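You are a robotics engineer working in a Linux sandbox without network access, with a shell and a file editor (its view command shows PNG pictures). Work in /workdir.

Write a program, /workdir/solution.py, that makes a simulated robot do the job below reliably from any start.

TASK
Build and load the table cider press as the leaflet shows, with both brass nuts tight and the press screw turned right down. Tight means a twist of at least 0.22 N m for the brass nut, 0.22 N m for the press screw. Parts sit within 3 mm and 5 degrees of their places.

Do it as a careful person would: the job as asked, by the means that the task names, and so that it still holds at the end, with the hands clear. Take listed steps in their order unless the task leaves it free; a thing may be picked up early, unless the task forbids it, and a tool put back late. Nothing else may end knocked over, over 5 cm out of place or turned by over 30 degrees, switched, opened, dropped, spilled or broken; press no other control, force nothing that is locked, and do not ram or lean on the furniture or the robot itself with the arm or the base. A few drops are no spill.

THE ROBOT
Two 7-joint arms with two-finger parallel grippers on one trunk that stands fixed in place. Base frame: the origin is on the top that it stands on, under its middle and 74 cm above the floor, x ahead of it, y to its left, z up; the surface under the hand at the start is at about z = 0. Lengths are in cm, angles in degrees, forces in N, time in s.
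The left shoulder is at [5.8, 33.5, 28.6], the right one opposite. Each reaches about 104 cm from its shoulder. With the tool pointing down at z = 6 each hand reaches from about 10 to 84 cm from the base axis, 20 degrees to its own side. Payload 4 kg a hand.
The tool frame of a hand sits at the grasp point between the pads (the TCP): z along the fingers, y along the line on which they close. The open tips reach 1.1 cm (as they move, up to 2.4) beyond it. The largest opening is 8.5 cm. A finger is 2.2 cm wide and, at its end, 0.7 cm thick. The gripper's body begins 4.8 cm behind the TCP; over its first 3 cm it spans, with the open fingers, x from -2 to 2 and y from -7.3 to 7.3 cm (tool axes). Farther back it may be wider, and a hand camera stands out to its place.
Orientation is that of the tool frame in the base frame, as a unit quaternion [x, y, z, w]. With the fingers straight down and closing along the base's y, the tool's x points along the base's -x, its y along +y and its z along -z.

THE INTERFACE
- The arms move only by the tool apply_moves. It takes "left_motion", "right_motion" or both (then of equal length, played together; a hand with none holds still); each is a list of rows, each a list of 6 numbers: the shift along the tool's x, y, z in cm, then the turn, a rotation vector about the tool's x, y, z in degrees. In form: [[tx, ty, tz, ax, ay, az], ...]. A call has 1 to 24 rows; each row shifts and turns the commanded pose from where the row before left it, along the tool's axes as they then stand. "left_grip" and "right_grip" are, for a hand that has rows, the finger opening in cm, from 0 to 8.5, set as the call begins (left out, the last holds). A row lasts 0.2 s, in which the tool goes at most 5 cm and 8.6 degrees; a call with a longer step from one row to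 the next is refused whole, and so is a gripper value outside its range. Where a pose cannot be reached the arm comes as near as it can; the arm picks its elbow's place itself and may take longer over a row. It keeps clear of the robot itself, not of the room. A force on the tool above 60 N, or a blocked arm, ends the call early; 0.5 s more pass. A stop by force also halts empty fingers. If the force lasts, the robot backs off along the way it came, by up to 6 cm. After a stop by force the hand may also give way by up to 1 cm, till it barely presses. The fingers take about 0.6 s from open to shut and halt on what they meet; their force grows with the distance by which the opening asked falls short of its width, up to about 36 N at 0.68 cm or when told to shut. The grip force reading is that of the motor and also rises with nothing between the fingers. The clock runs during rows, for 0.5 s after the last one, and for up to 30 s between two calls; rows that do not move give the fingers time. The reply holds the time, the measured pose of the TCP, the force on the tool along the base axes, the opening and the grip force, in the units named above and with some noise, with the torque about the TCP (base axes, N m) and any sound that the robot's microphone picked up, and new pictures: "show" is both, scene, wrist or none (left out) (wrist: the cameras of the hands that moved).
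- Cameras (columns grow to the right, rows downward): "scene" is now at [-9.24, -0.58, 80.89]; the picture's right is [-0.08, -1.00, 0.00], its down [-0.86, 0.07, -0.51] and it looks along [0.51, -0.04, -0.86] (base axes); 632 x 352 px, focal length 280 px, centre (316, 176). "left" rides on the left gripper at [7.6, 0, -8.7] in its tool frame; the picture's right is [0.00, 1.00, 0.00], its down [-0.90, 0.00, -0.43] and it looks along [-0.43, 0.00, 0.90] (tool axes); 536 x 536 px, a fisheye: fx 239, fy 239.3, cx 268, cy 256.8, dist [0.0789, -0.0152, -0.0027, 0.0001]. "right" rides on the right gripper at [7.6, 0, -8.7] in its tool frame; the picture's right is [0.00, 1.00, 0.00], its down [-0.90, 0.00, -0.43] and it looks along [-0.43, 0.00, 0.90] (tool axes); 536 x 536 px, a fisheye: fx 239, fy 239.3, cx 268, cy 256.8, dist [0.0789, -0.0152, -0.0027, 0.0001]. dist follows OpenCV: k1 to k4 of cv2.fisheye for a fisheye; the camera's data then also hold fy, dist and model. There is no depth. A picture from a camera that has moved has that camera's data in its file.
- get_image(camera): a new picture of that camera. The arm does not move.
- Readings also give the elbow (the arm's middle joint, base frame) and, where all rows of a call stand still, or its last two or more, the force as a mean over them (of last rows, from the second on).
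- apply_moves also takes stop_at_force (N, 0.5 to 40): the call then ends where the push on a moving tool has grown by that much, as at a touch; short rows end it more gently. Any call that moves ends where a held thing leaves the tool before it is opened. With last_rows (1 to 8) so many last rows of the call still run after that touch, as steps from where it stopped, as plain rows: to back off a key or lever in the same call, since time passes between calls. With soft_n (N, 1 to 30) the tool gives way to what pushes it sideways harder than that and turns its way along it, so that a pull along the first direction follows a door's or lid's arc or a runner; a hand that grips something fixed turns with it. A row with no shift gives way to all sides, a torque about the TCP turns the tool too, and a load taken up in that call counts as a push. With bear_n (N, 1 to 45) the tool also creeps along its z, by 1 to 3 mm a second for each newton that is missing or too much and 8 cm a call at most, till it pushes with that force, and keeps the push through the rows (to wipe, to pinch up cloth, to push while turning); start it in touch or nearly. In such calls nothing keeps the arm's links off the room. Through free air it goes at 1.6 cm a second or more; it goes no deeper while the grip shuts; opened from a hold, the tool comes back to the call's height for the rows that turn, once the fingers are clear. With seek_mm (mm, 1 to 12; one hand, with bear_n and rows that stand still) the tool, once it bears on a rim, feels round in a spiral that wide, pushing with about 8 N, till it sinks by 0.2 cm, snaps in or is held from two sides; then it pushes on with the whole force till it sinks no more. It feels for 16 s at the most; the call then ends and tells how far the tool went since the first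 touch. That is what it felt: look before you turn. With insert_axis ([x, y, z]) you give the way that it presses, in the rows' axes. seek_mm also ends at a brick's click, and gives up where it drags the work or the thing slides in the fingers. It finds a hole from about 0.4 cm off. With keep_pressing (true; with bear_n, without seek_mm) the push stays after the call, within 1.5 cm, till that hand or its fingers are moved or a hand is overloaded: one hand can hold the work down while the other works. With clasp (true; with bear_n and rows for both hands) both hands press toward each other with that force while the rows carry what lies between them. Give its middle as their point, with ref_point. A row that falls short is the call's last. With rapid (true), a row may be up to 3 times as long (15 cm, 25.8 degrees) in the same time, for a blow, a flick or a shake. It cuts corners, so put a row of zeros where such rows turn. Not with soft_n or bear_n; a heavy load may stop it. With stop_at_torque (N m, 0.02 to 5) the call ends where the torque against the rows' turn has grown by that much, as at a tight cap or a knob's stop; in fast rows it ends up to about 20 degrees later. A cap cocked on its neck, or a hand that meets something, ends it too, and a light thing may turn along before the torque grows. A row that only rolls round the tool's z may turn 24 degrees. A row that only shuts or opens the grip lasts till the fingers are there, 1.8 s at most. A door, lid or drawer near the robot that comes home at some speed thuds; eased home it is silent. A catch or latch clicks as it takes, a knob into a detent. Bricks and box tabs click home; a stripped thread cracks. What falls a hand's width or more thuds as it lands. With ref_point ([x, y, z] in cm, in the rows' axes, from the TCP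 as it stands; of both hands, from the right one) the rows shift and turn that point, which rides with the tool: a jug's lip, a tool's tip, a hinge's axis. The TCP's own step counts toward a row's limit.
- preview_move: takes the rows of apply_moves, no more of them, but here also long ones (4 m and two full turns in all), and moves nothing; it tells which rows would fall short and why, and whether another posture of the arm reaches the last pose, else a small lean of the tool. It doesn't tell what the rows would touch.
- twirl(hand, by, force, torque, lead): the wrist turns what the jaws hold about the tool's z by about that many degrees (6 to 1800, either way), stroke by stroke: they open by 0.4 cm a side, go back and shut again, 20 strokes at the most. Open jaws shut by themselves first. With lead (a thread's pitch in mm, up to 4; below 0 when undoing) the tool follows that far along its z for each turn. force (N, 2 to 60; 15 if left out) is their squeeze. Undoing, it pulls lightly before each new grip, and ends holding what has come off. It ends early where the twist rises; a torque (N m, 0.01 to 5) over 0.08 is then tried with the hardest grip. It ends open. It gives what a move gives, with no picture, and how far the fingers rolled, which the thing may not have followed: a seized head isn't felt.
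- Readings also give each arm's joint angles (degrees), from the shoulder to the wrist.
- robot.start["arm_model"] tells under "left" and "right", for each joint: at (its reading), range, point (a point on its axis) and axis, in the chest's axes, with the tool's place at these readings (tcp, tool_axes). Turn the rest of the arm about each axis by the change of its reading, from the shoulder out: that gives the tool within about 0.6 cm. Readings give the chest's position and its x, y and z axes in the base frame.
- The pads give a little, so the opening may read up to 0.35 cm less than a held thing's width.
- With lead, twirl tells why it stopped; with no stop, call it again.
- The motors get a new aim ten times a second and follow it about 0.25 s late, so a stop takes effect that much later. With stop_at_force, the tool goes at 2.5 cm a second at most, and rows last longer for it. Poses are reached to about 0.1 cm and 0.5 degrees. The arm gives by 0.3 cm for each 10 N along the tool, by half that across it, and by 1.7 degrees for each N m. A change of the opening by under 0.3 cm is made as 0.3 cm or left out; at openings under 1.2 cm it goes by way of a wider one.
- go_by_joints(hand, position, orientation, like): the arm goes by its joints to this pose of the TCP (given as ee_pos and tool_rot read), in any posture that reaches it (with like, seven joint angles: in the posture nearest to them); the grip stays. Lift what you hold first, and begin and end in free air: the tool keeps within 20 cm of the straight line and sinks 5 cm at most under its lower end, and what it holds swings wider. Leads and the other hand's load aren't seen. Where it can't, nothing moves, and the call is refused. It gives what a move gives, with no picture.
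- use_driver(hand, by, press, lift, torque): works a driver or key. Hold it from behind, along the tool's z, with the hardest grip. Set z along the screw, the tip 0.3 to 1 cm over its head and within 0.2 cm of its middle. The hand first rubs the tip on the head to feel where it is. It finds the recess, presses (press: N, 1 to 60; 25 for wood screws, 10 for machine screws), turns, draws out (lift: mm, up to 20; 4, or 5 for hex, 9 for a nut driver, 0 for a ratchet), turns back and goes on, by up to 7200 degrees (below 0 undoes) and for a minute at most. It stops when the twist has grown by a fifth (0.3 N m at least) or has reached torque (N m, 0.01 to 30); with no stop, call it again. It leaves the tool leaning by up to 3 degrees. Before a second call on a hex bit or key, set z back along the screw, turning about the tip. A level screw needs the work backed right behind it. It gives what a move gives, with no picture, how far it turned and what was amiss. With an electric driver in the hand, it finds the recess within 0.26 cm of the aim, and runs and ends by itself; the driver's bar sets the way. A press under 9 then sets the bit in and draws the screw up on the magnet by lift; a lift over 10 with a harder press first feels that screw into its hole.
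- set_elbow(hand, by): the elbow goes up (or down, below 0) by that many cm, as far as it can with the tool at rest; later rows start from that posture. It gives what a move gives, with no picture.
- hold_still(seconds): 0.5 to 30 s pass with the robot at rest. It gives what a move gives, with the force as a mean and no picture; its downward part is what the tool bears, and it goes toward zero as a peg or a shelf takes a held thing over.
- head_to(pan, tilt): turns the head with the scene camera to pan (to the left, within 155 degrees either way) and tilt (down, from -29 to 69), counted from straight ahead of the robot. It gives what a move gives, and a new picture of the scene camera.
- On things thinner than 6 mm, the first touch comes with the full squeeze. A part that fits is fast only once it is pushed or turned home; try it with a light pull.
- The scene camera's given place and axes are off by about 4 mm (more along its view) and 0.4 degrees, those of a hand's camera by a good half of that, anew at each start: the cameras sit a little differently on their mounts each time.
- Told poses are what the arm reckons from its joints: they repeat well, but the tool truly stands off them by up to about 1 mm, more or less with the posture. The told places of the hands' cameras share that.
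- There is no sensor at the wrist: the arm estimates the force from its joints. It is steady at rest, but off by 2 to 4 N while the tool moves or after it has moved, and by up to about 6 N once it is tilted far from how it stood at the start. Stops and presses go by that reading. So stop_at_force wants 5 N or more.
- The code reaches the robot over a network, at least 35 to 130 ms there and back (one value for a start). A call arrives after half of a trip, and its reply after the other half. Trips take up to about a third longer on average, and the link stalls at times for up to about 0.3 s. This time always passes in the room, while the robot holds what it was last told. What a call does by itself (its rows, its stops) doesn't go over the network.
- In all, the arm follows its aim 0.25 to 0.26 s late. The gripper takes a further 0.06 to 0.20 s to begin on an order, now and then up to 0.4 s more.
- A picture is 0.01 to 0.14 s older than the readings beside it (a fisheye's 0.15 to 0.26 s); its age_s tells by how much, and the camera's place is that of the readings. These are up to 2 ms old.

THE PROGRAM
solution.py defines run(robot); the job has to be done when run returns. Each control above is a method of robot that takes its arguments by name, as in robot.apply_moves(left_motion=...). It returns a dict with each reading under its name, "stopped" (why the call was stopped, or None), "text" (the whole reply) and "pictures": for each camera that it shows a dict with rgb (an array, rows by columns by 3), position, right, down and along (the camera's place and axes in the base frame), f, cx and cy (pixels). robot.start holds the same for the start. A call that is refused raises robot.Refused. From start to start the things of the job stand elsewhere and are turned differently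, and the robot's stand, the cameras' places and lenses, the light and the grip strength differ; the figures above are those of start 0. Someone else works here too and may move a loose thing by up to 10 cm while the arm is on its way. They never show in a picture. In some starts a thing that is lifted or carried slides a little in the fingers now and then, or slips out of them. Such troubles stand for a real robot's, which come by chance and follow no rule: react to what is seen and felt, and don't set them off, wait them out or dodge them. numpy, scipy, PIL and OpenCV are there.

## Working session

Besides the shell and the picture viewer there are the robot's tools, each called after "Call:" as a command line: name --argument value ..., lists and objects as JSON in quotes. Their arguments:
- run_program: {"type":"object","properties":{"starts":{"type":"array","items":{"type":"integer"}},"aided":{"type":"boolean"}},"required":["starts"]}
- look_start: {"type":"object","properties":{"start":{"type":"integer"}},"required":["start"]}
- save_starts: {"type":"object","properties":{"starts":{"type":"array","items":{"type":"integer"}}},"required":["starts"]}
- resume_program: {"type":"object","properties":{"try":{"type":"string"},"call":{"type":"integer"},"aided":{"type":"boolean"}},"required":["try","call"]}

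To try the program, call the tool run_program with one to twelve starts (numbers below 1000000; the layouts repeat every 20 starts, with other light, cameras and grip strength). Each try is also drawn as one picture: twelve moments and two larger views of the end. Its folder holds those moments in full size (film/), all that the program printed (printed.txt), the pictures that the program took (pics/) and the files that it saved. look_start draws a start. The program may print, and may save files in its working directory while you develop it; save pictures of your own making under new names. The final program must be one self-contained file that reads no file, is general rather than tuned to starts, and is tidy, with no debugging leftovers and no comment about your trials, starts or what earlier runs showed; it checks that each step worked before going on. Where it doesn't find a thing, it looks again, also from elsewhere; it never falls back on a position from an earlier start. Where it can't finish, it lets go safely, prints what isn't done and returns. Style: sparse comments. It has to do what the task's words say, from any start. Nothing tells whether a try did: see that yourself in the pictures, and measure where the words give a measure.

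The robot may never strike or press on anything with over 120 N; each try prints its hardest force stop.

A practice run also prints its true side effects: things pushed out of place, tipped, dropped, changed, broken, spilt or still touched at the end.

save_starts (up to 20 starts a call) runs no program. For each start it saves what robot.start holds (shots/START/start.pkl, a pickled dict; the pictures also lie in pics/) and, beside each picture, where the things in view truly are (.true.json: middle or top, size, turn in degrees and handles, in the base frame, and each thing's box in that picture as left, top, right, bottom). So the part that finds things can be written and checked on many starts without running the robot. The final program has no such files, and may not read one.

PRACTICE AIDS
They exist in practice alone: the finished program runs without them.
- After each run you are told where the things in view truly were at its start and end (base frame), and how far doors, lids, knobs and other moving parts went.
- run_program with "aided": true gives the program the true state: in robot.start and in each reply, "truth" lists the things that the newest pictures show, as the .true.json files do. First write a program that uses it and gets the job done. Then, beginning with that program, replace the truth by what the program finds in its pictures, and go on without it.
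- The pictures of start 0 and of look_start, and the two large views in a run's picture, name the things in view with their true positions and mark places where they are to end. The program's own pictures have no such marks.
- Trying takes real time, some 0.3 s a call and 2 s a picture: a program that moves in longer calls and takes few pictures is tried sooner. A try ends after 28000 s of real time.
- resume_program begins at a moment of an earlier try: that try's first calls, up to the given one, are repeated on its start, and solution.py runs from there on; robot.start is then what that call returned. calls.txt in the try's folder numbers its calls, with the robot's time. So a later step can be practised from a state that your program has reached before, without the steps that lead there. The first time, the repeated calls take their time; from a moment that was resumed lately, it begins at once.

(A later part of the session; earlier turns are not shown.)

```bash
cd /workdir; cat src/10_geometry.py src/20_shapes.py src/25_kit.py
```

```text
"""Builds and loads the table cider press. Lengths are in cm, angles in degrees, poses are 4x4 matrices."""
import collections
import functools
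import itertools
import operator

import cv2
import numpy as np
from scipy.spatial.transform import Rotation

UP = np.array([0.0, 0.0, 1.0])
FLAT = 1 - UP
first = operator.itemgetter(0)


class Trouble(Exception):
    """A step did not work out. What stands round the place, if one is given, may have changed."""

    def __init__(self, what, place=None):
        super().__init__(what)
        self.place = place


# ---------------------------------------------------------------- geometry

def length(v):
    return np.sqrt(np.einsum('...i,...i', v, v))


def unit(v):
    v = np.asarray(v, float)
    return v / (length(v)[..., None] + 1e-12)


def wrap(angle, period=360):
    return (angle + period / 2) % period - period / 2


def heading(angle):
    a = np.radians(angle)
    return np.stack([np.cos(a), np.sin(a), 0 * a], -1)


def bearing(v):
    return np.degrees(np.arctan2(v[..., 1], v[..., 0]))


def pose(shift=(0, 0, 0), turn=(0, 0, 0)):
    shift, turn = np.broadcast_arrays(np.asarray(shift, float), np.asarray(turn, float))
    T = np.zeros(shift.shape[:-1] + (4, 4))
    T[..., :3, :3] = Rotation.from_rotvec(np.radians(turn).reshape(-1, 3)).as_matrix().reshape(T[..., :3, :3].shape)
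    T[..., :3, 3] = shift
    T[..., 3, 3] = 1
    return T


def spin(angle):
    return pose(turn=np.multiply.outer(angle, UP))


def pitch(angle):
    return pose(turn=np.multiply.outer(angle, [0, 1, 0]))


def level(place, yaw=0):
    return pose(place) @ spin(yaw)


def down(place, yaw):
    """The tool pointing down, with its camera on the side that yaw gives."""
    return level(place, yaw) @ pose(turn=(180, 0, 0))


def inverse(T):
    return np.linalg.inv(T)


def at(T):
    return T[..., :3, 3]


def axis(T, i):
    return T[..., :3, i]


def turn_of(T):
    R = T[..., :3, :3]
    return np.degrees(Rotation.from_matrix(R.reshape(-1, 3, 3)).as_rotvec()).reshape(R.shape[:-1])


def carry(T, points):
    return points @ np.swapaxes(T[..., :3, :3], -1, -2) + T[..., None, :3, 3]


def moved(T, by):
    T = np.array(np.broadcast_to(T, np.broadcast_shapes(T.shape[:-2], np.shape(by)[:-1]) + (4, 4)))
    T[..., :3, 3] += by
    return T


def raised(T, by):
    return moved(T, np.multiply.outer(by, UP))


def angle_between(a, b):
    return np.degrees(np.arctan2(length(np.cross(a, b)), (a * b).sum(-1)))


def swing(a, b):
    """The shortest turn from direction a to direction b."""
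    return unit(np.cross(a, b)) * angle_between(a, b)[..., None]


def turned(T, turn):
    """T turned about its own origin, by a turn given in the outer frame."""
    out = pose(turn=turn) @ T
    out[..., :3, 3] = at(T)
    return out


def lean(T):
    return angle_between(axis(T, 2), UP)


def between(a, b):
    turn = turn_of(b @ inverse(a))
    share = np.linspace(0, 1, int(max(length(at(b) - at(a)), length(turn) / 2)) + 2)[:, None]
    return moved(turned(a, share * turn), share * (at(b) - at(a)))


def mesh(*ranges):
    return np.array(list(itertools.product(*ranges)), float)


# ---------------------------------------------------------------- shapes

class Block:
    """An upright solid. It shows edges where it has a colour."""

    def __init__(self, long, wide, low, high, colour=None, x=0):
        self.half = np.array([long, wide, high - low]) / 2
        self.middle = np.array([x, 0, (low + high) / 2])
        self.low, self.high, self.colour = low, high, colour
        self.radius, self.bore, self.lobes = 1e3, 0, 0

    def outline(self, gap):
        sides = []
        for i, out in enumerate(heading(np.arange(4) * 90)):
            n = max(2, round(2 * self.half[1 - i % 2] / gap))
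            along = np.outer(np.linspace(-1, 1, n + 2)[1:-1], np.cross(UP, out))
            sides.append(((out + along) * self.half, np.tile(out, (n, 1))))
        return [np.vstack(part) for part in zip(*sides)]

    def edges(self, gap):
        """Rows of a point, the edge's direction and the normals of the two faces that meet there."""
        rim, out = self.outline(gap)
        rows = [stack(rim + way * self.half[2], np.cross(UP, out), out, way) for way in (UP, -UP)]
        return np.vstack(rows + self.uprights(gap)) + stack(self.middle, 0, 0, 0)

    def uprights(self, gap):
        return [stack([x * self.half[0], y * self.half[1], 0] + self.rungs(gap), UP, [x, 0, 0], [0, y, 0])
                for x in (-1, 1) for y in (-1, 1)]

    def rungs(self, gap):
        return np.outer(np.linspace(-1, 1, int(2 * self.half[2] / gap) + 2)[1:-1], UP * self.half[2])

    def patches(self, gap):
        """Rows of a point on a face and the face's normal."""
        rim, out = self.outline(2 * gap)
        inset = 0.45 * (self.half[:2].min() - self.bore)
        rows = [stack(rim - inset * out + way * self.half[2], way) for way in (UP, -UP)]
        rows += [stack(rim + rung, out) for rung in self.rungs(min(2.5, 1.9 * self.half[2]))]
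        return np.vstack(rows) + stack(self.middle, 0)


class Drum(Block):
    def __init__(self, radius, low, high, colour=None, bore=0, lobes=0, x=0):
        super().__init__(2 * radius, 2 * radius, low, high, colour, x)
        self.radius, self.bore, self.lobes = radius, bore, lobes

    def outline(self, gap):
        n = 6 * max(2, round(self.radius / gap))
        angle = (np.arange(n) + 0.5) * 360 / n
        rim = [heading(a) * (self.radius - self.lobes * np.sin(np.radians(3 * a)) ** 2)[:, None]
               for a in (angle, angle + 0.1)]
        return rim[0], unit(np.cross(rim[1] - rim[0], UP))

    def uprights(self, gap):
        return [mark(Drum(self.bore, 0, self.half[2]), gap)] if self.bore else []


def stack(*columns):
    return np.stack(np.broadcast_arrays(*[np.zeros(3) + c for c in columns]), -2)


def mark(hole, gap, T=np.eye(4)):
    """The edge of a hole in a top face."""
    rim, out = hole.outline(gap)
    return stack(carry(T, rim + [hole.middle[0], 0, hole.high]), np.cross(UP, out) @ T[:3, :3].T, UP, UP)


def table_of(solids):
    return np.array([[*s.middle, *s.half, s.radius, s.bore, s.lobes] for s in solids])


def skin(solids):
    return np.vstack([s.outline(0.8)[0] + s.middle + z * UP for s in solids
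                      for z in np.linspace(-s.half[2], s.half[2], int(2 * s.half[2]) + 2)])


class Obstacle:
    """Solids as they are seen and, where that differs, the bulk that they take up."""

    def __init__(self, solids, bulk=None):
        self.seen, self.bulk = table_of(solids), table_of(bulk or solids)


class Shape(Obstacle):
    """A kind of thing that can be found in pictures. It looks alike in so many turns about z (0: in all).
    A grip is a point, the bearing on which the jaws close, the width, how far the tips reach past it and a cost."""

    def __init__(self, name, solids, gap, bulk=None, count=1, turns=0, marks=(), rests=((0, 0, 0),), grips=()):
        super().__init__(solids, bulk)
        self.name, self.gap, self.count, self.turns, self.grips = name, gap, count, turns, grips
        self.rests = pose(turn=rests)
        shown = [s for s in solids if s.colour]
        self.edges = np.vstack([s.edges(gap) for s in shown] + list(marks))
        patches = [s.patches(gap) for s in shown]
        self.patches = np.vstack(patches)
        self.colours = np.repeat([s.colour for s in shown], [len(p) for p in patches])
        self.flanks = np.array([[*(s.middle + rung), s.radius - s.lobes / 2, side] for s in shown if s.radius < 1e3
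                                for rung in s.rungs(gap) for side in (-1, 1)]).reshape(-1, 5)
        self.hull = skin(bulk or solids)
        self.middle = (self.hull.min(0) + self.hull.max(0)) / 2
        self.size = length(self.hull - self.middle).max()

    def seen_from(self, eye):
        """Edge points, their directions and whether they face an eye given in the shape's own frame."""
        point, direction, one, other = np.moveaxis(self.edges, 1, 0)
        ray = unit(eye[..., None, :] - point)
        facing = np.maximum((ray * one).sum(-1), (ray * other).sum(-1)) > 0.05
        middle, radius, side = self.flanks[:, :3], self.flanks[:, 3], self.flanks[:, 4]
        ray = eye[..., None, :] - middle
        away = length(ray[..., :2])
        touch = np.degrees(np.arccos(np.minimum(radius / (away + 1e-9), 1)))
        flank = middle + radius[:, None] * heading(bearing(ray) + side * touch)
        points = np.concatenate([np.broadcast_to(point, facing.shape + (3,)), flank], -2)
        directions = np.vstack([direction, np.tile(UP, (len(middle), 1))])
        return points, directions, np.concatenate([facing, away > radius + 0.25 * abs(ray[..., 2])], -1)


class Thing:
    """A shape at a pose. It moves along with what it is on: another thing or a hand."""

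    def __init__(self, shape, T, flat=False, trust=1, on=None):
        self.shape, self.local, self.flat, self.trust, self.on = shape, T, flat, trust, on

    @property
    def T(self):
        return self.on.T @ self.local if self.on else self.local

    @T.setter
    def T(self, T):
        self.local = inverse(self.on.T) @ T if self.on else T

    def attach(self, on):
        self.on, self.T = on, self.T

    @property
    def middle(self):
        return carry(self.T, self.shape.middle[None])[0]

    @property
    def hull(self):
        return carry(self.T, self.shape.hull)


class Solids:
    """The solids of several things, for distances and lines of sight."""

    def __init__(self, things, bulk=False):
        tables = [thing.shape.bulk if bulk else thing.shape.seen for thing in things]
        table = np.vstack(tables)
        inward = np.repeat(inverse(np.array([thing.T for thing in things])), [len(t) for t in tables], 0)
        self.inward, self.half = moved(inward, -table[:, :3]), table[:, None, 3:6]
        self.radius, self.bore, self.lobes = table[:, 6:].T[..., None]

    def distance(self, points, beyond=12):
        flat = points.reshape(-1, 3)
        middle = (flat.min(0) + flat.max(0)) / 2
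        outside = (abs(carry(self.inward, middle[None])) - self.half).clip(0)
        near = length(outside)[:, 0] < length(flat - middle).max() + beyond
        q = carry(self.inward[near], flat)
        d = abs(q) - self.half[near]
        out = length(q[..., :2])
        drum = self.radius[near, 0] < 1e3
        d[drum, :, 0] = np.maximum(out - self.radius[near], np.where(self.bore[near], self.bore[near] - out, -9))[drum]
        d[drum, :, 1] = -9
        return (length(d.clip(0)) + d.max(-1).clip(max=0)).min(0, initial=beyond).reshape(points.shape[:-1])

    def gaps(self, poses, spheres):
        return self.distance(carry(poses, spheres[:, :3])) - spheres[:, 3]

    def hides(self, points, eye):
        start = carry(self.inward, points)
        way = carry(self.inward, eye[None]) - start + 1e-9
        ends = [(sign * (self.half - 0.02) - start) / way for sign in (-1, 1)]
        a, b, c = [(u[..., :2] * v[..., :2]).sum(-1) for u, v in ((way, way), (start, way), (start, start))]
        outer, inner = [np.sqrt((b * b - a * (c - r * r)).clip(0)) / a
                        for r in (self.radius - self.lobes - 0.02, self.bore + 0.02)]
        enter = np.maximum(np.minimum(*ends).max(-1), -b / a - outer).clip(0)
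        leave = np.minimum(np.maximum(*ends).min(-1), -b / a + outer).clip(max=1)
        hollow = (np.minimum(leave, -b / a + inner) - np.maximum(enter, -b / a - inner)).clip(0)
        return (leave - enter - hollow > 0.002).any(0)


def finger_tip(opening):
    return np.sqrt(5.714 ** 2 - (opening / 2 - 0.492) ** 2) - 3.234


def finger_outlines(opening):
    """Corners of the convex pieces of the gripper that its own camera sees, in the tool frame."""
    y, z = opening / 2, finger_tip(opening)
    pieces = ([(1.15, y, z), (1.15, y + 0.75, z), (1.15, y, z - 3.9), (0.9, y + 1.4, z - 1.7), (0.9, y + 2, z - 3.9)],
              [(2, y + 0.2, z - 3.9), (2, y + 1.6, z - 3.6), (1.4, y + 3.3, z - 4.5), (2, 9, -4.5), (2, 0.5, -7)],
              [(4, 0, -6.5), (2, 0, -6), (2, 9, -6), (4, 9, -9), (4, 0, -9)])
    return [np.vstack([np.multiply(piece, [x, side, 1]) for x in (-1, 1)]) for piece in pieces for side in (-1, 1)]


def hand_spheres(opening, width):
    """Centres and radii of spheres that fill the hand in its tool frame, with the tips as they are on a width."""
    y, z = opening / 2, finger_tip(width)
    half = [(x, y + 0.37, z - back, 0.37) for x in (-0.78, 0, 0.78) for back in (0.37, 1, 1.6)]
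    half += [(x, y + out, z - back, r) for x in (-0.5, 0.5) for out, back, r in ((0.65, 2.5, 0.7), (1.7, 5.3, 2))]
    half += [(0, y + 1.2, z - 3.7, 1.25), (0, y / 2 + 2.6, -4.6, 2.2), (0, 4.1 + 0.28 * y, -6.7, 2.5),
             (0, 1.8, -6.7, 2.5), (5.5, 2, -15.2, 3.7)]
    middle = [(0, 0, z - 5.4, 1.6), (5, 0, -9.5, 2.9), (8.3, 0, -10, 3.2), (0, 0, -11, 4.8)]
    return np.vstack([half, np.multiply(half, [1, -1, 1, 1]), middle, [(0, 0, -back, 5.2) for back in (16, 21, 26, 31)]])


# ---------------------------------------------------------------- the kit

def grips(bearings, height, width, bite, radius=0, cost=0):
    return [(radius * heading(a) + height * UP, a, width, bite, cost) for a in np.array(bearings, float)]


MAT_TOP, STICK_TOP, POST = 1.2, 2.0, 11.0
SLOTS = spin(np.arange(10) * 36) @ pose((6.65, 0, 0))
ROUND = np.arange(0, 180, 15)

POSTS = [Drum(0.77, 1.8, 15.6, 'steel', x=x) for x in (-POST, POST)]
STUDS = [Drum(0.36, 15.6, 20.1, 'steel', x=x) for x in (-POST, POST)]
TRAY = [Drum(9.23, 1.8, 3.92, 'red', bore=8.78), Drum(8.78, 1.8, 2.4), Block(25.6, 17, 0, 1.7, 'wood')]
BASE = Shape('base', TRAY + POSTS + STUDS, 0.7, turns=2,
             bulk=TRAY + POSTS + STUDS + [Drum(5.35, 2.4, 2.95), Block(3, 25, 1.8, 3.5)])
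MAT = Shape('mat', [Block(93.7, 35, 0.95, 1.05, 'teal')], 2, bulk=[Block(93.7, 35, 0, MAT_TOP)], turns=2)
RACK = Shape('rack', [Block(27.1, 2.77, 0, 2.05, 'wood')], 0.8, count=2, turns=2,
             marks=[mark(Block(3.17, 1.05, 0, 2.05, x=5.12 * i), 0.6) for i in range(-2, 3)])
STICK = Obstacle([Block(10, 0.9, MAT_TOP, STICK_TOP)])
HOLDER = Shape('screw holder', [Block(3.38, 3.38, 0, 3.92, 'wood')], 0.4, turns=4, marks=[mark(Drum(0.66, 0, 3.92), 0.4)])

RING = Shape('foot ring', [Drum(7.99, 0, 2.14, 'black', bore=5.69)], 0.7, turns=10,
             marks=[mark(Block(0.95, 3.06, 0, 2.14, x=-0.04), 0.6, T) for T in SLOTS],
             grips=grips(range(18, 360, 36), 1.65, 2.39, 0.55, 6.87))
STAVE = Shape('stave', [Block(0.91, 3, 0.17, 9.83, 'pale')], 0.3, bulk=[Block(0.9, 3, 0, 10)], count=10, turns=2,
              rests=[(0, 0, 0), (0, 90, 0), (90, 0, 0)],
              grips=[(z * UP, a, width, 1, z == 5) for z in (1, 5, 9) for a, width in ((0, 0.92), (90, 3))])
HOOP = Shape('top hoop', [Drum(7.8, 0, 1.97, 'red', bore=6.11)], 0.7, grips=grips(range(0, 360, 15), 1.3, 1.76, 0.65, 6.97))
BAG = Shape('pulp bag', [Drum(5.35, 0.33, 5.1, 'pale'), Drum(0.96, 6, 7.86, 'pale')], 0.6,
            bulk=[Drum(5.5, 0, 6), Drum(1.05, 6, 7.9)], grips=grips(ROUND, 7, 2.09, 0.65))
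PLATE = Shape('pressing plate', [Drum(5.88, 0, 1.4, 'wood'), Drum(2.06, 2, 3.6, 'black')], 0.5,
              bulk=[Drum(5.9, 0, 2), Drum(2.06, 2, 3.9)], grips=grips(ROUND, 3.1, 4.12, 0.7))
BEAM = Shape('beam', [Block(25.34, 3.39, 0, 1.84, 'red')], 0.5, bulk=[Block(25.4, 3.4, 0, 2)], turns=2,
             marks=[mark(Drum(r, 0, 1.84, x=x), 0.2) for r, x in ((0.41, -POST), (0.6, 0), (0.41, POST))],
             grips=[(np.array([x, 0, 1]), 90, 3.4, 0.7, abs(x)) for x in (0, -3, 3)])
WASHER = Shape('washer', [Drum(1.32, 0.1, 0.38, 'steel', bore=0.385)], 0.2, bulk=[Drum(1.3, 0, 0.4, bore=0.45)], count=2,
               grips=grips(ROUND, 0.2, 2.6, 0.55))
NUT = Shape('brass nut', [Drum(1.625, 0.55, 1.74, 'brass', bore=0.44, lobes=0.174), Drum(0.72, 0, 0.55, 'brass', bore=0.44)], 0.2,
            count=2, turns=6, rests=[(0, 0, 0), (90, 0, 0), (180, 0, 0)],
            grips=grips((30, 90, 150), 1, 2.93, 0.65) + grips((0, 60, 120), 1, 3.2, 0.65, cost=2))
SCREW = Shape('press screw', [Drum(2.72, 7.72, 9.24, 'black', lobes=0.29), Drum(1.1, 6.88, 7.72),
                              Drum(0.46, 0, 6.88, 'steel')], 0.3, turns=6, rests=[(0, 0, 0), (76, 0, 0)],
              bulk=[Drum(2.78, 7.7, 9.27), Drum(1.1, 6.9, 7.7), Drum(0.5, 0, 6.9)],
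              grips=grips(ROUND, 8.5, 5.56, 0.8) + grips(ROUND, 5.5, 1, 0.9, cost=3))

FIXTURES = BASE, RACK, HOLDER
PARTS = RING, HOOP, BAG, PLATE, BEAM, STAVE, SCREW, NUT, WASHER

# A step names the part, what takes it and where, how far above that it enters and from how high it may be let go.
Step = collections.namedtuple('Step', 'shape on places turns entry drop')
STEPS = [Step(RING, BASE, [pose(2.4 * UP)], 10, 1.5, 0.8),
         Step(STAVE, RING, SLOTS, 2, 2.2, 0.6),
         Step(HOOP, RING, [pose(8.4 * UP)], 24, 1.6, 0.2),
         Step(BAG, BASE, [pose(2.95 * UP)], 24, 9.85, 0.2),
         Step(PLATE, HOOP, [pose(-1.85 * UP)], 24, 3.85, 0.2),
         Step(BEAM, BASE, [pose(15.6 * UP)], 2, 4.5, 0.2),
         Step(WASHER, BASE, pose([(-POST, 0, 17.6), (POST, 0, 17.6)]), 24, 2.5, 1.1),
         Step(NUT, BASE, pose([(-POST, 0, 18.7), (POST, 0, 18.7)]), 24, 1.4, 0.2),
         Step(SCREW, BEAM, [pose(-1.8 * UP)], 24, 3.8, 1.1)]

# The pitch (mm) of a thread, and the height over the base at which its part is home.
THREADS = {NUT: (1.25, 18), SCREW: (1.7, 12.8)}
TORQUE = 0.4


def alike(shape, turns):
    poses = list(spin(np.arange(turns) * 360 / turns))
    return poses + [T @ pose(10 * UP, (180, 0, 0)) for T in poses if shape is STAVE]
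```

```bash
cd /workdir; cat src/30_vision.py
```

```text
# ---------------------------------------------------------------- pictures

TONES = {  # ranges of log(red / green), log(green / blue) and log(brightness)
    'red': [(0.5, 3), (-0.3, 0.6), (3, 6)],
    'black': [(-0.15, 0.25), (-0.15, 0.25), (0, 4.5)],
    'wood': [(0.17, 0.6), (0.28, 0.8), (4, 5.4)],
    'pale': [(0, 0.31), (0.19, 0.6), (4.7, 6)],
    'teal': [(-0.3, -0.04), (-0.15, 0.2), (4.3, 5.5)],
    'brass': [(-0.02, 0.65), (0.65, 2), (3.3, 6)],
    'steel': [(-0.02, 0.28), (-0.1, 0.33), (3, 6)],
    'white': [(-0.03, 0.15), (-0.1, 0.15), (5, 6)],
}


def likeness(rgb, colour):
    r, g, b = np.moveaxis(np.log(rgb.clip(0) + 10), -1, 0)
    miss, glare = 0, (rgb[..., 1] - 235).clip(0) / 30
    for tone, (low, high), slack in zip((r - g, g - b, (r + g + b) / 3), TONES[colour], (0.035, 0.05 + glare, 0.2)):
        miss = miss + ((tone - tone.clip(low, high)) / slack) ** 2
    return np.exp(-miss / 2)


def edge_field(rgb, faint):
    """Edge strength from 0 to 1 as a complex number whose angle is twice that of the gradient."""
    light = cv2.blur(rgb.mean(-1), (5, 5)) + 40
    slope = (cv2.Scharr(rgb, -1, 1, 0) + 1j * cv2.Scharr(rgb, -1, 0, 1)) / (32 * light[..., None])
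    return ((slope ** 2).sum(-1) / ((abs(slope) ** 2).sum(-1) + faint ** 2)).astype(np.complex64)


def sample(image, uv, how=cv2.INTER_LINEAR):
    flat = np.nan_to_num(uv).reshape(-1, 2).astype(np.float32)
    grid = np.resize(flat, (len(flat) // 512 + 1, 512, 2))
    return cv2.remap(image, grid, None, how).reshape(-1, *image.shape[2:])[:len(flat)].reshape(
        uv.shape[:-1] + image.shape[2:])


class View:
    """A picture. For a hand's camera, mount is that hand's correction of the camera's place, shared by its views."""

    def __init__(self, picture, mount=None, tool=None, opening=0):
        u, _, v = np.linalg.svd(np.column_stack([picture[k] for k in ('right', 'down', 'along')]))
        self.told = pose(picture['position'], Rotation.from_matrix(u @ v).as_rotvec(degrees=True))
        self.mount = np.zeros(6) if mount is None else mount
        self.focal = picture['f'] + 1j * picture.get('fy', picture['f'])
        self.centre, self.bulge = picture['cx'] + 1j * picture['cy'], picture.get('dist')
        self.rgb = cv2.GaussianBlur(np.asarray(picture['rgb'], np.float32), (0, 0), 0.6)
        self.field = edge_field(cv2.GaussianBlur(self.rgb, (0, 0), 0.7), 0.03).view(np.float32).reshape(
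            *self.rgb.shape[:2], 2)
        clear = np.ones(self.rgb.shape[:2], np.uint8)
        if tool is not None:
            clear = cv2.circle(0 * clear, (round(picture['cx']), round(picture['cy'])), round(1.14 * picture['f']), 1, -1)
            for corners in finger_outlines(opening):
                cv2.fillConvexPoly(clear, cv2.convexHull(self.project(carry(tool, corners)).astype(np.int32)), 0)
        self.clear = cv2.erode(clear, np.ones((7, 7), np.uint8), borderValue=0)
        self.strange = np.ones_like(clear)

    @property
    def frame(self):
        return self.told @ pose(self.mount[:3], self.mount[3:])

    def project(self, points):
        frame = self.frame
        x, y, z = np.moveaxis((points - at(frame)) @ frame[:3, :3], -1, 0)
        scale = 1 / np.maximum(z, 1e-3)
        if self.bulge is not None:
            out = np.hypot(x, y) + 1e-9
            angle = np.arctan2(out, z)
            scale = angle * np.polyval([*self.bulge[::-1], 1], angle * angle) / out
        return np.stack([x * scale * self.focal.real + self.centre.real,
                         y * scale * self.focal.imag + self.centre.imag], -1)

    def shows(self, uv):
        return sample(self.clear, uv, cv2.INTER_NEAREST) > 0

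    def trace(self, shape, T):
        """Edge points of a shape at one pose or many, their pixels, their normals there, and which are in view."""
        points, directions, facing = shape.seen_from(carry(inverse(T), at(self.frame)[None])[..., 0, :])
        uv = self.project(carry(T, points))
        along = self.project(carry(T, points + 0.02 * directions)) - uv
        return points, uv, unit(along[..., ::-1] * [1, -1]), facing & self.shows(uv)

    def open_edges(self, thing, solids):
        points, uv, normals, seen = self.trace(thing.shape, thing.T)
        seen[seen] = ~solids.hides(carry(thing.T, points[seen]), at(self.frame))
        return points[seen], uv[seen], normals[seen], seen

    def explain(self, things):
        """Strikes out the edges that known things account for."""
        solids = Solids(things)
        self.strange[:] = 1
        for thing in things:
            if isinstance(thing.shape, Shape):
                points, uv, normals, _ = self.open_edges(thing, solids)
                half = 0.5 * thing.shape.gap * self.focal.real / length(carry(thing.T, points) - at(self.frame))
                along = normals[:, ::-1] * [1, -1] * half[:, None]
                cv2.polylines(self.strange, np.int32(np.stack([uv - along, uv + along], 1).round()), False, 0, 2)

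    def stain(self, colour, things):
        """Where the picture has a colour; little of it counts on known things that have it too."""
        tint = likeness(self.rgb, colour).astype(np.float32)
        cover = np.ones_like(tint)
        for thing in things:
            if isinstance(thing.shape, Shape) and colour in thing.shape.colours:
                corners = carry(thing.T, thing.shape.patches[thing.shape.colours == colour, 0])
                outline = cv2.convexHull(self.project(corners).clip(-5000, 5000).astype(np.int32))
                cv2.fillConvexPoly(cover, outline, 0.2)
        return tint * cv2.erode(cover, np.ones((5, 5)))

    def merit(self, shape, T, opened):
        _, uv, normals, seen = self.trace(shape, T)
        field = sample(self.field, uv).view(np.complex64)[..., 0]
        return ((field * (normals @ [1, -1j]) ** 2).real * (seen & opened)).sum(-1)

    def tints(self, thing, solids):
        """How well the thing's open upper faces have their colours."""
        points, normals = carry(thing.T, thing.shape.patches[:, 0]), thing.shape.patches[:, 1] @ thing.T[:3, :3].T
        uv, eye = self.project(points), at(self.frame)
        facing = ((unit(eye - points) * normals).sum(-1) > 0.3) & (normals[:, 2] > 0.5)
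        seen = facing & self.shows(uv) & ~solids.hides(points, eye)
        rgb, colours = sample(self.rgb, uv[seen]), thing.shape.colours[seen]
        return [likeness(rgb[colours == colour], colour) for colour in set(colours)]

    def nearest_edges(self, uv, normals, reach):
        """Offset in pixels along each normal to the best edge within reach, and that edge's strength from 0 to 1."""
        steps = np.arange(-reach - 1.5, reach + 1.6, 0.5)
        line = uv[:, None] + steps[:, None] * normals[:, None]
        sides = [sample(self.rgb, line + k * normals[:, None, ::-1] * [1, -1], cv2.INTER_CUBIC) for k in (-1, 0, 1)]
        profile = sum(sides) / 3
        slope = length(profile[:, 2:] - profile[:, :-2])
        askew = length(sides[2] - sides[0])[:, 2:-2] / 2
        peak = (slope[:, 1:-1] >= slope[:, 2:]) & (slope[:, 1:-1] > slope[:, :-2]) & (slope[:, 1:-1] > 1.5 * askew)
        merit = peak * np.sqrt(slope[:, 1:-1]) * np.exp(-0.5 * (steps[2:-2] / reach) ** 2)
        i, j = np.arange(len(uv)), merit.argmax(1)
        a, b, c = slope[i, j], slope[i, j + 1], slope[i, j + 2]
        contrast = (b / (profile[i, j + 2].mean(-1) + 40)) ** 2 * peak[i, j]
        return steps[j + 2] + (0.25 * (a - c) / np.minimum(a - 2 * b + c, -1e-6)).clip(-0.5, 0.5), \
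            contrast / (contrast + 0.045 ** 2)


def about(T, pivot, x):
    """A pose changed by shifts and turns in a pivot's frame."""
    return pivot @ pose(x[..., :3], x[..., 3:]) @ inverse(pivot) @ T


def climb(merit, T, pivot, spread, tries):
    """The best pose by some merit, among random shifts and turns within a spread that narrows."""
    random, best = np.random.default_rng(1), np.zeros((1, 6))
    for share, count in ((1, tries), (0.3, tries // 2), (0.1, tries // 4)):
        x = np.vstack([best, best[np.arange(count) % len(best)] + random.uniform(-share, share, (count, 6)) * spread])
        best = x[np.argsort(-merit(about(T, pivot, x)))[:8]]
    return about(T, pivot, best[0])


def search(thing, views, others, spread, pivot=None, tries=1000):
    """Moves the thing to where its edges lie best."""
    solids = Solids(others + [thing])
    opened = {view: view.open_edges(thing, solids)[3] for view in views}
    thing.T = climb(lambda T: sum(view.merit(thing.shape, T, opened[view]) for view in views),
                    thing.T, pose(thing.middle) if pivot is None else pivot, spread, tries)


def fit(thing, views, others, spread, pivot=None, reaches=(3, 2, 1.5, 1), calibrate=False):
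    """Draws the thing's edges onto those in the pictures; spread tells how far it may be from where it is now.
    With calibrate, the mount of the views is corrected too."""
    pivot = pose(thing.middle) if pivot is None else pivot
    start, x = thing.T, np.r_[np.zeros(6), views[0].mount]
    stiffness = 1 / np.r_[np.maximum(spread, 1e-4), [0.25 if calibrate else 1e-4] * 6] ** 2
    for reach in reaches:
        solids = Solids(others + [thing])
        slopes, offsets, weights = [], [], []
        for view in views:
            points, uv, normals, _ = view.open_edges(thing, solids)
            points = carry(thing.T, points)
            offset, strength = view.nearest_edges(uv, normals, reach)
            pull = np.stack([((view.project(points + 0.01 * e) - uv) * normals).sum(-1) for e in np.eye(3)], -1) / 0.01
            slopes.append(np.hstack([sign * slope @ T[:3, :3] for sign, T in ((1, pivot), (-1, view.frame))
                                     for slope in (pull, np.radians(np.cross(points - at(T), pull)))]))
            offsets.append(offset)
            weights.append(strength)
        J, offset, strength = np.vstack(slopes), np.concatenate(offsets), np.concatenate(weights)
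        known = x * np.repeat([1, calibrate], 6)
        step = np.zeros(12)
        for tolerance in (1.5, 0.7, 0.4, 0.3):
            weight = strength / (1 + ((offset - J @ step) / (tolerance * reach)) ** 2) ** 2
            step = np.linalg.solve(J.T * weight @ J + np.diag(stiffness), J.T * weight @ offset - stiffness * known)
        x += step
        thing.T = about(start, pivot, x[:6])
        if calibrate:
            views[0].mount[:] = x[6:]


def proof(thing, views, others, new=False):
    """How well the pictures bear out the thing, from 0 to 1, or None if they show too little of it.
    Edges of all directions have to be there, and for a new thing known edges count for less."""
    solids = Solids(others + [thing])
    scores, counts, tints = [], [], [[0.5]]
    for view in views:
        _, uv, normals, _ = view.open_edges(thing, solids)
        offset, strength = view.nearest_edges(uv, normals, 1.5)
        one, other = [sample(view.rgb, uv + (offset[:, None] + side) * normals) for side in (-2.5, 2.5)]
        step = (length(one - other) / ((one + other).mean(-1) / 2 + 40)) ** 2
        found = np.sqrt(strength) * step / (step + 0.1 ** 2) * np.exp(-(offset / 1.2) ** 4)
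        if new:
            found *= 0.4 + 0.6 * sample(view.strange, uv + offset[:, None] * normals, cv2.INTER_NEAREST)
        weights = (normals @ heading(np.arange(0, 180, 15))[:, :2].T) ** 6
        mean = found.sum() / (len(found) + 1)
        scores.append(np.sqrt(mean * ((found @ weights + 2 * mean) / (weights.sum(0) + 2)).min()))
        counts.append(len(found))
        tints += view.tints(thing, solids)
    if sum(counts) < 0.09 * len(thing.shape.edges) * (len(views) if new else 1):
        return None
    return np.average(scores, weights=counts) * np.interp(np.concatenate(tints).mean(), [0, 0.5], [0.3, 1])


def best_views(views, place, count=5):
    shown = [view for view in views if view.shows(view.project(place[None]))[0]]
    return sorted(shown, key=lambda view: length((at(view.frame) - place) * [1.5, 1.5, 1]))[:count]


class Map:
    """The pictures laid over one another on a level plane, where things at that height come out sharp."""

    def __init__(self, views, height, scale, colours, region):
        self.corner, self.scale = np.r_[region[0] - region[1], height], scale
        count = int(2 * region[1] * scale)
        coarse = (np.arange(count // 4) * 4 + 1.5) / scale
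        points = self.corner + np.stack(np.broadcast_arrays(coarse, coarse[:, None], 0), -1)
        size = (count // 4 * 4,) * 2
        self.field, self.tints, total = 0, dict.fromkeys(colours, 0), 1e-3
        for view in views:
            ray = points - at(view.frame)
            uv = view.project(points).astype(np.float32)
            weight = view.shows(uv) * (30 / length(ray)) ** 2 * unit(ray)[..., 2].clip(max=0) ** 4
            weight = cv2.resize(cv2.erode(weight.astype(np.float32), np.ones((3, 3))), size)
            soft = cv2.GaussianBlur(view.rgb, (0, 0), max(0.1, view.focal.real / abs(ray[0, 0, 2]) / scale / 2.5))
            rgb, strange = [cv2.remap(image, cv2.resize(uv, size), None, cv2.INTER_LINEAR) for image in (soft, view.strange)]
            self.field = self.field + weight * strange * edge_field(rgb, 0.04)
            for colour in colours:
                self.tints[colour] = self.tints[colour] + weight * likeness(rgb, colour)
            total = total + weight
        total += 0.03
        self.field = self.field / total
        self.tints = {colour: (tint / total).astype(np.float32) for colour, tint in self.tints.items()}

    def place(self, pixels):
        return self.corner + np.insert(np.asarray(pixels, float), 2, 0, -1) / self.scale

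    def spread(self, image, points, weights):
        """The weighted sum of the image at these offsets from each pixel."""
        cells = np.round(points[:, :2] * self.scale).astype(int)
        edge = abs(cells).max()
        kernel = np.zeros((2 * edge + 1,) * 2, np.float32)
        np.add.at(kernel, (cells[:, 1] + edge, cells[:, 0] + edge), weights)
        return cv2.filter2D(image, -1, kernel, borderType=cv2.BORDER_CONSTANT)


def likely_poses(shape, rest, floor, views, region):
    """Poses of a shape that rests in a given way on a floor, by matching its look from above."""
    hull = carry(rest, shape.hull)
    rest = moved(rest, [*-(hull.min(0) + hull.max(0))[:2] / 2, floor - hull[:, 2].min()])
    alone, eye = Solids([Thing(shape, rest)]), 500 * UP
    points, directions, seen = shape.seen_from(carry(inverse(rest), eye[None])[0])
    points, directions = carry(rest, points), directions @ rest[:3, :3].T
    seen &= ~alone.hides(points, eye) & (abs(directions[:, 2]) < 0.7)
    height = np.median(points[seen, 2])
    seen &= abs(points[:, 2] - height) < 2.5
    points, normals = points[seen], unit(directions[seen, :2]) @ [-1j, 1]
    patches = carry(rest, shape.patches[:, 0])
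    up = (shape.patches[:, 1] @ rest[2, :3] > 0.5) & ~alone.hides(patches, eye) & (abs(patches[:, 2] - height) < 3.5)
    patches, colours = patches[up], shape.colours[up]
    size = length(points[:, :2]).max()
    scale = np.clip(20 / size, 1, 5)
    plan = Map(views, height, scale, set(colours), region)
    field = cv2.GaussianBlur(np.stack([plan.field.real, plan.field.imag], -1), (0, 0), 0.7)
    period = 360 / shape.turns if shape.turns else 1
    if lean(rest) > 1:
        period = 180 if shape is STAVE else 360
    yaws = np.linspace(0, period, int(np.radians(period) * size * scale / 2) + 1, endpoint=False)
    scores = []
    for yaw in yaws:
        wanted = (normals * np.exp(1j * np.radians(yaw))) ** 2 / len(normals)
        outline = carry(spin(yaw), points)
        edges = plan.spread(field[..., 0], outline, wanted.real) + plan.spread(field[..., 1], outline, wanted.imag)
        tint = sum(plan.spread(plan.tints[c], carry(spin(yaw), patches[colours == c]), 1 / (colours == c).sum())
                   for c in plan.tints) / len(plan.tints)
        scores.append(edges * (0.4 + tint))
    best, which = np.max(scores, 0), np.argmax(scores, 0)
    peaks = np.argwhere((best == cv2.dilate(best, np.ones((7, 7)))) & (best > 0.1))
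    peaks = peaks[np.argsort(-best[tuple(peaks.T)])[:60]]
    return [level(plan.place(p[::-1]) * FLAT, yaws[which[tuple(p)]]) @ rest for p in peaks]


def stray_poses(shape, views, things, region):
    """Poses in which a shape, however it lies, covers patches of its colours that known things leave unexplained."""
    stains = {(view, colour): view.stain(colour, things) for view in views for colour in set(shape.colours)}
    solids, main = Solids(things, bulk=True), shape.colours[0]
    cores = {colour: (shape.patches[:, 0] - 0.15 * shape.patches[:, 1])[shape.colours == colour] for colour in set(shape.colours)}
    cores = {colour: points[::len(points) // 40 + 1] for colour, points in cores.items()}

    def cover(points, colour, views):
        found, total = 0, 0.3
        for view in views:
            uv = view.project(points)
            weight = view.shows(uv) * (30 / length(points - at(view.frame))) ** 2
            found, total = found + weight * sample(stains[view, colour], uv), total + weight
        return found / total

    def merit(T, views):
        inside = (solids.distance(carry(T, cores[main][::2])) < -0.1).mean(-1)
        return sum(cover(carry(T, points), colour, views).mean(-1) * (1 + (colour == main))
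                   for colour, points in cores.items()) - 2 * inside

    steps = np.arange(-region[1], region[1])
    cells = np.stack(np.meshgrid(region[0][0] + steps, region[0][1] + steps, np.arange(0.5, 12), indexing='ij'), -1)
    volume = cover(cells, main, views).astype(np.float32)
    volume = cv2.blur(volume, (2, 2)) - cv2.blur(volume, (13, 13))
    for _ in range(6):
        seed = cells[np.unravel_index(volume.argmax(), volume.shape)]
        volume[length(cells - seed) < shape.size + 2] = -1
        near, T = best_views(views, seed), pose(seed - cores[main].mean(0))
        for spread in ([shape.size / 3] * 3 + [180] * 3, [0.7] * 3 + [20] * 3):
            T = climb(lambda T: merit(T, near), T, pose(carry(T, cores[main]).mean(0)), spread, 1000)
        yield T
```

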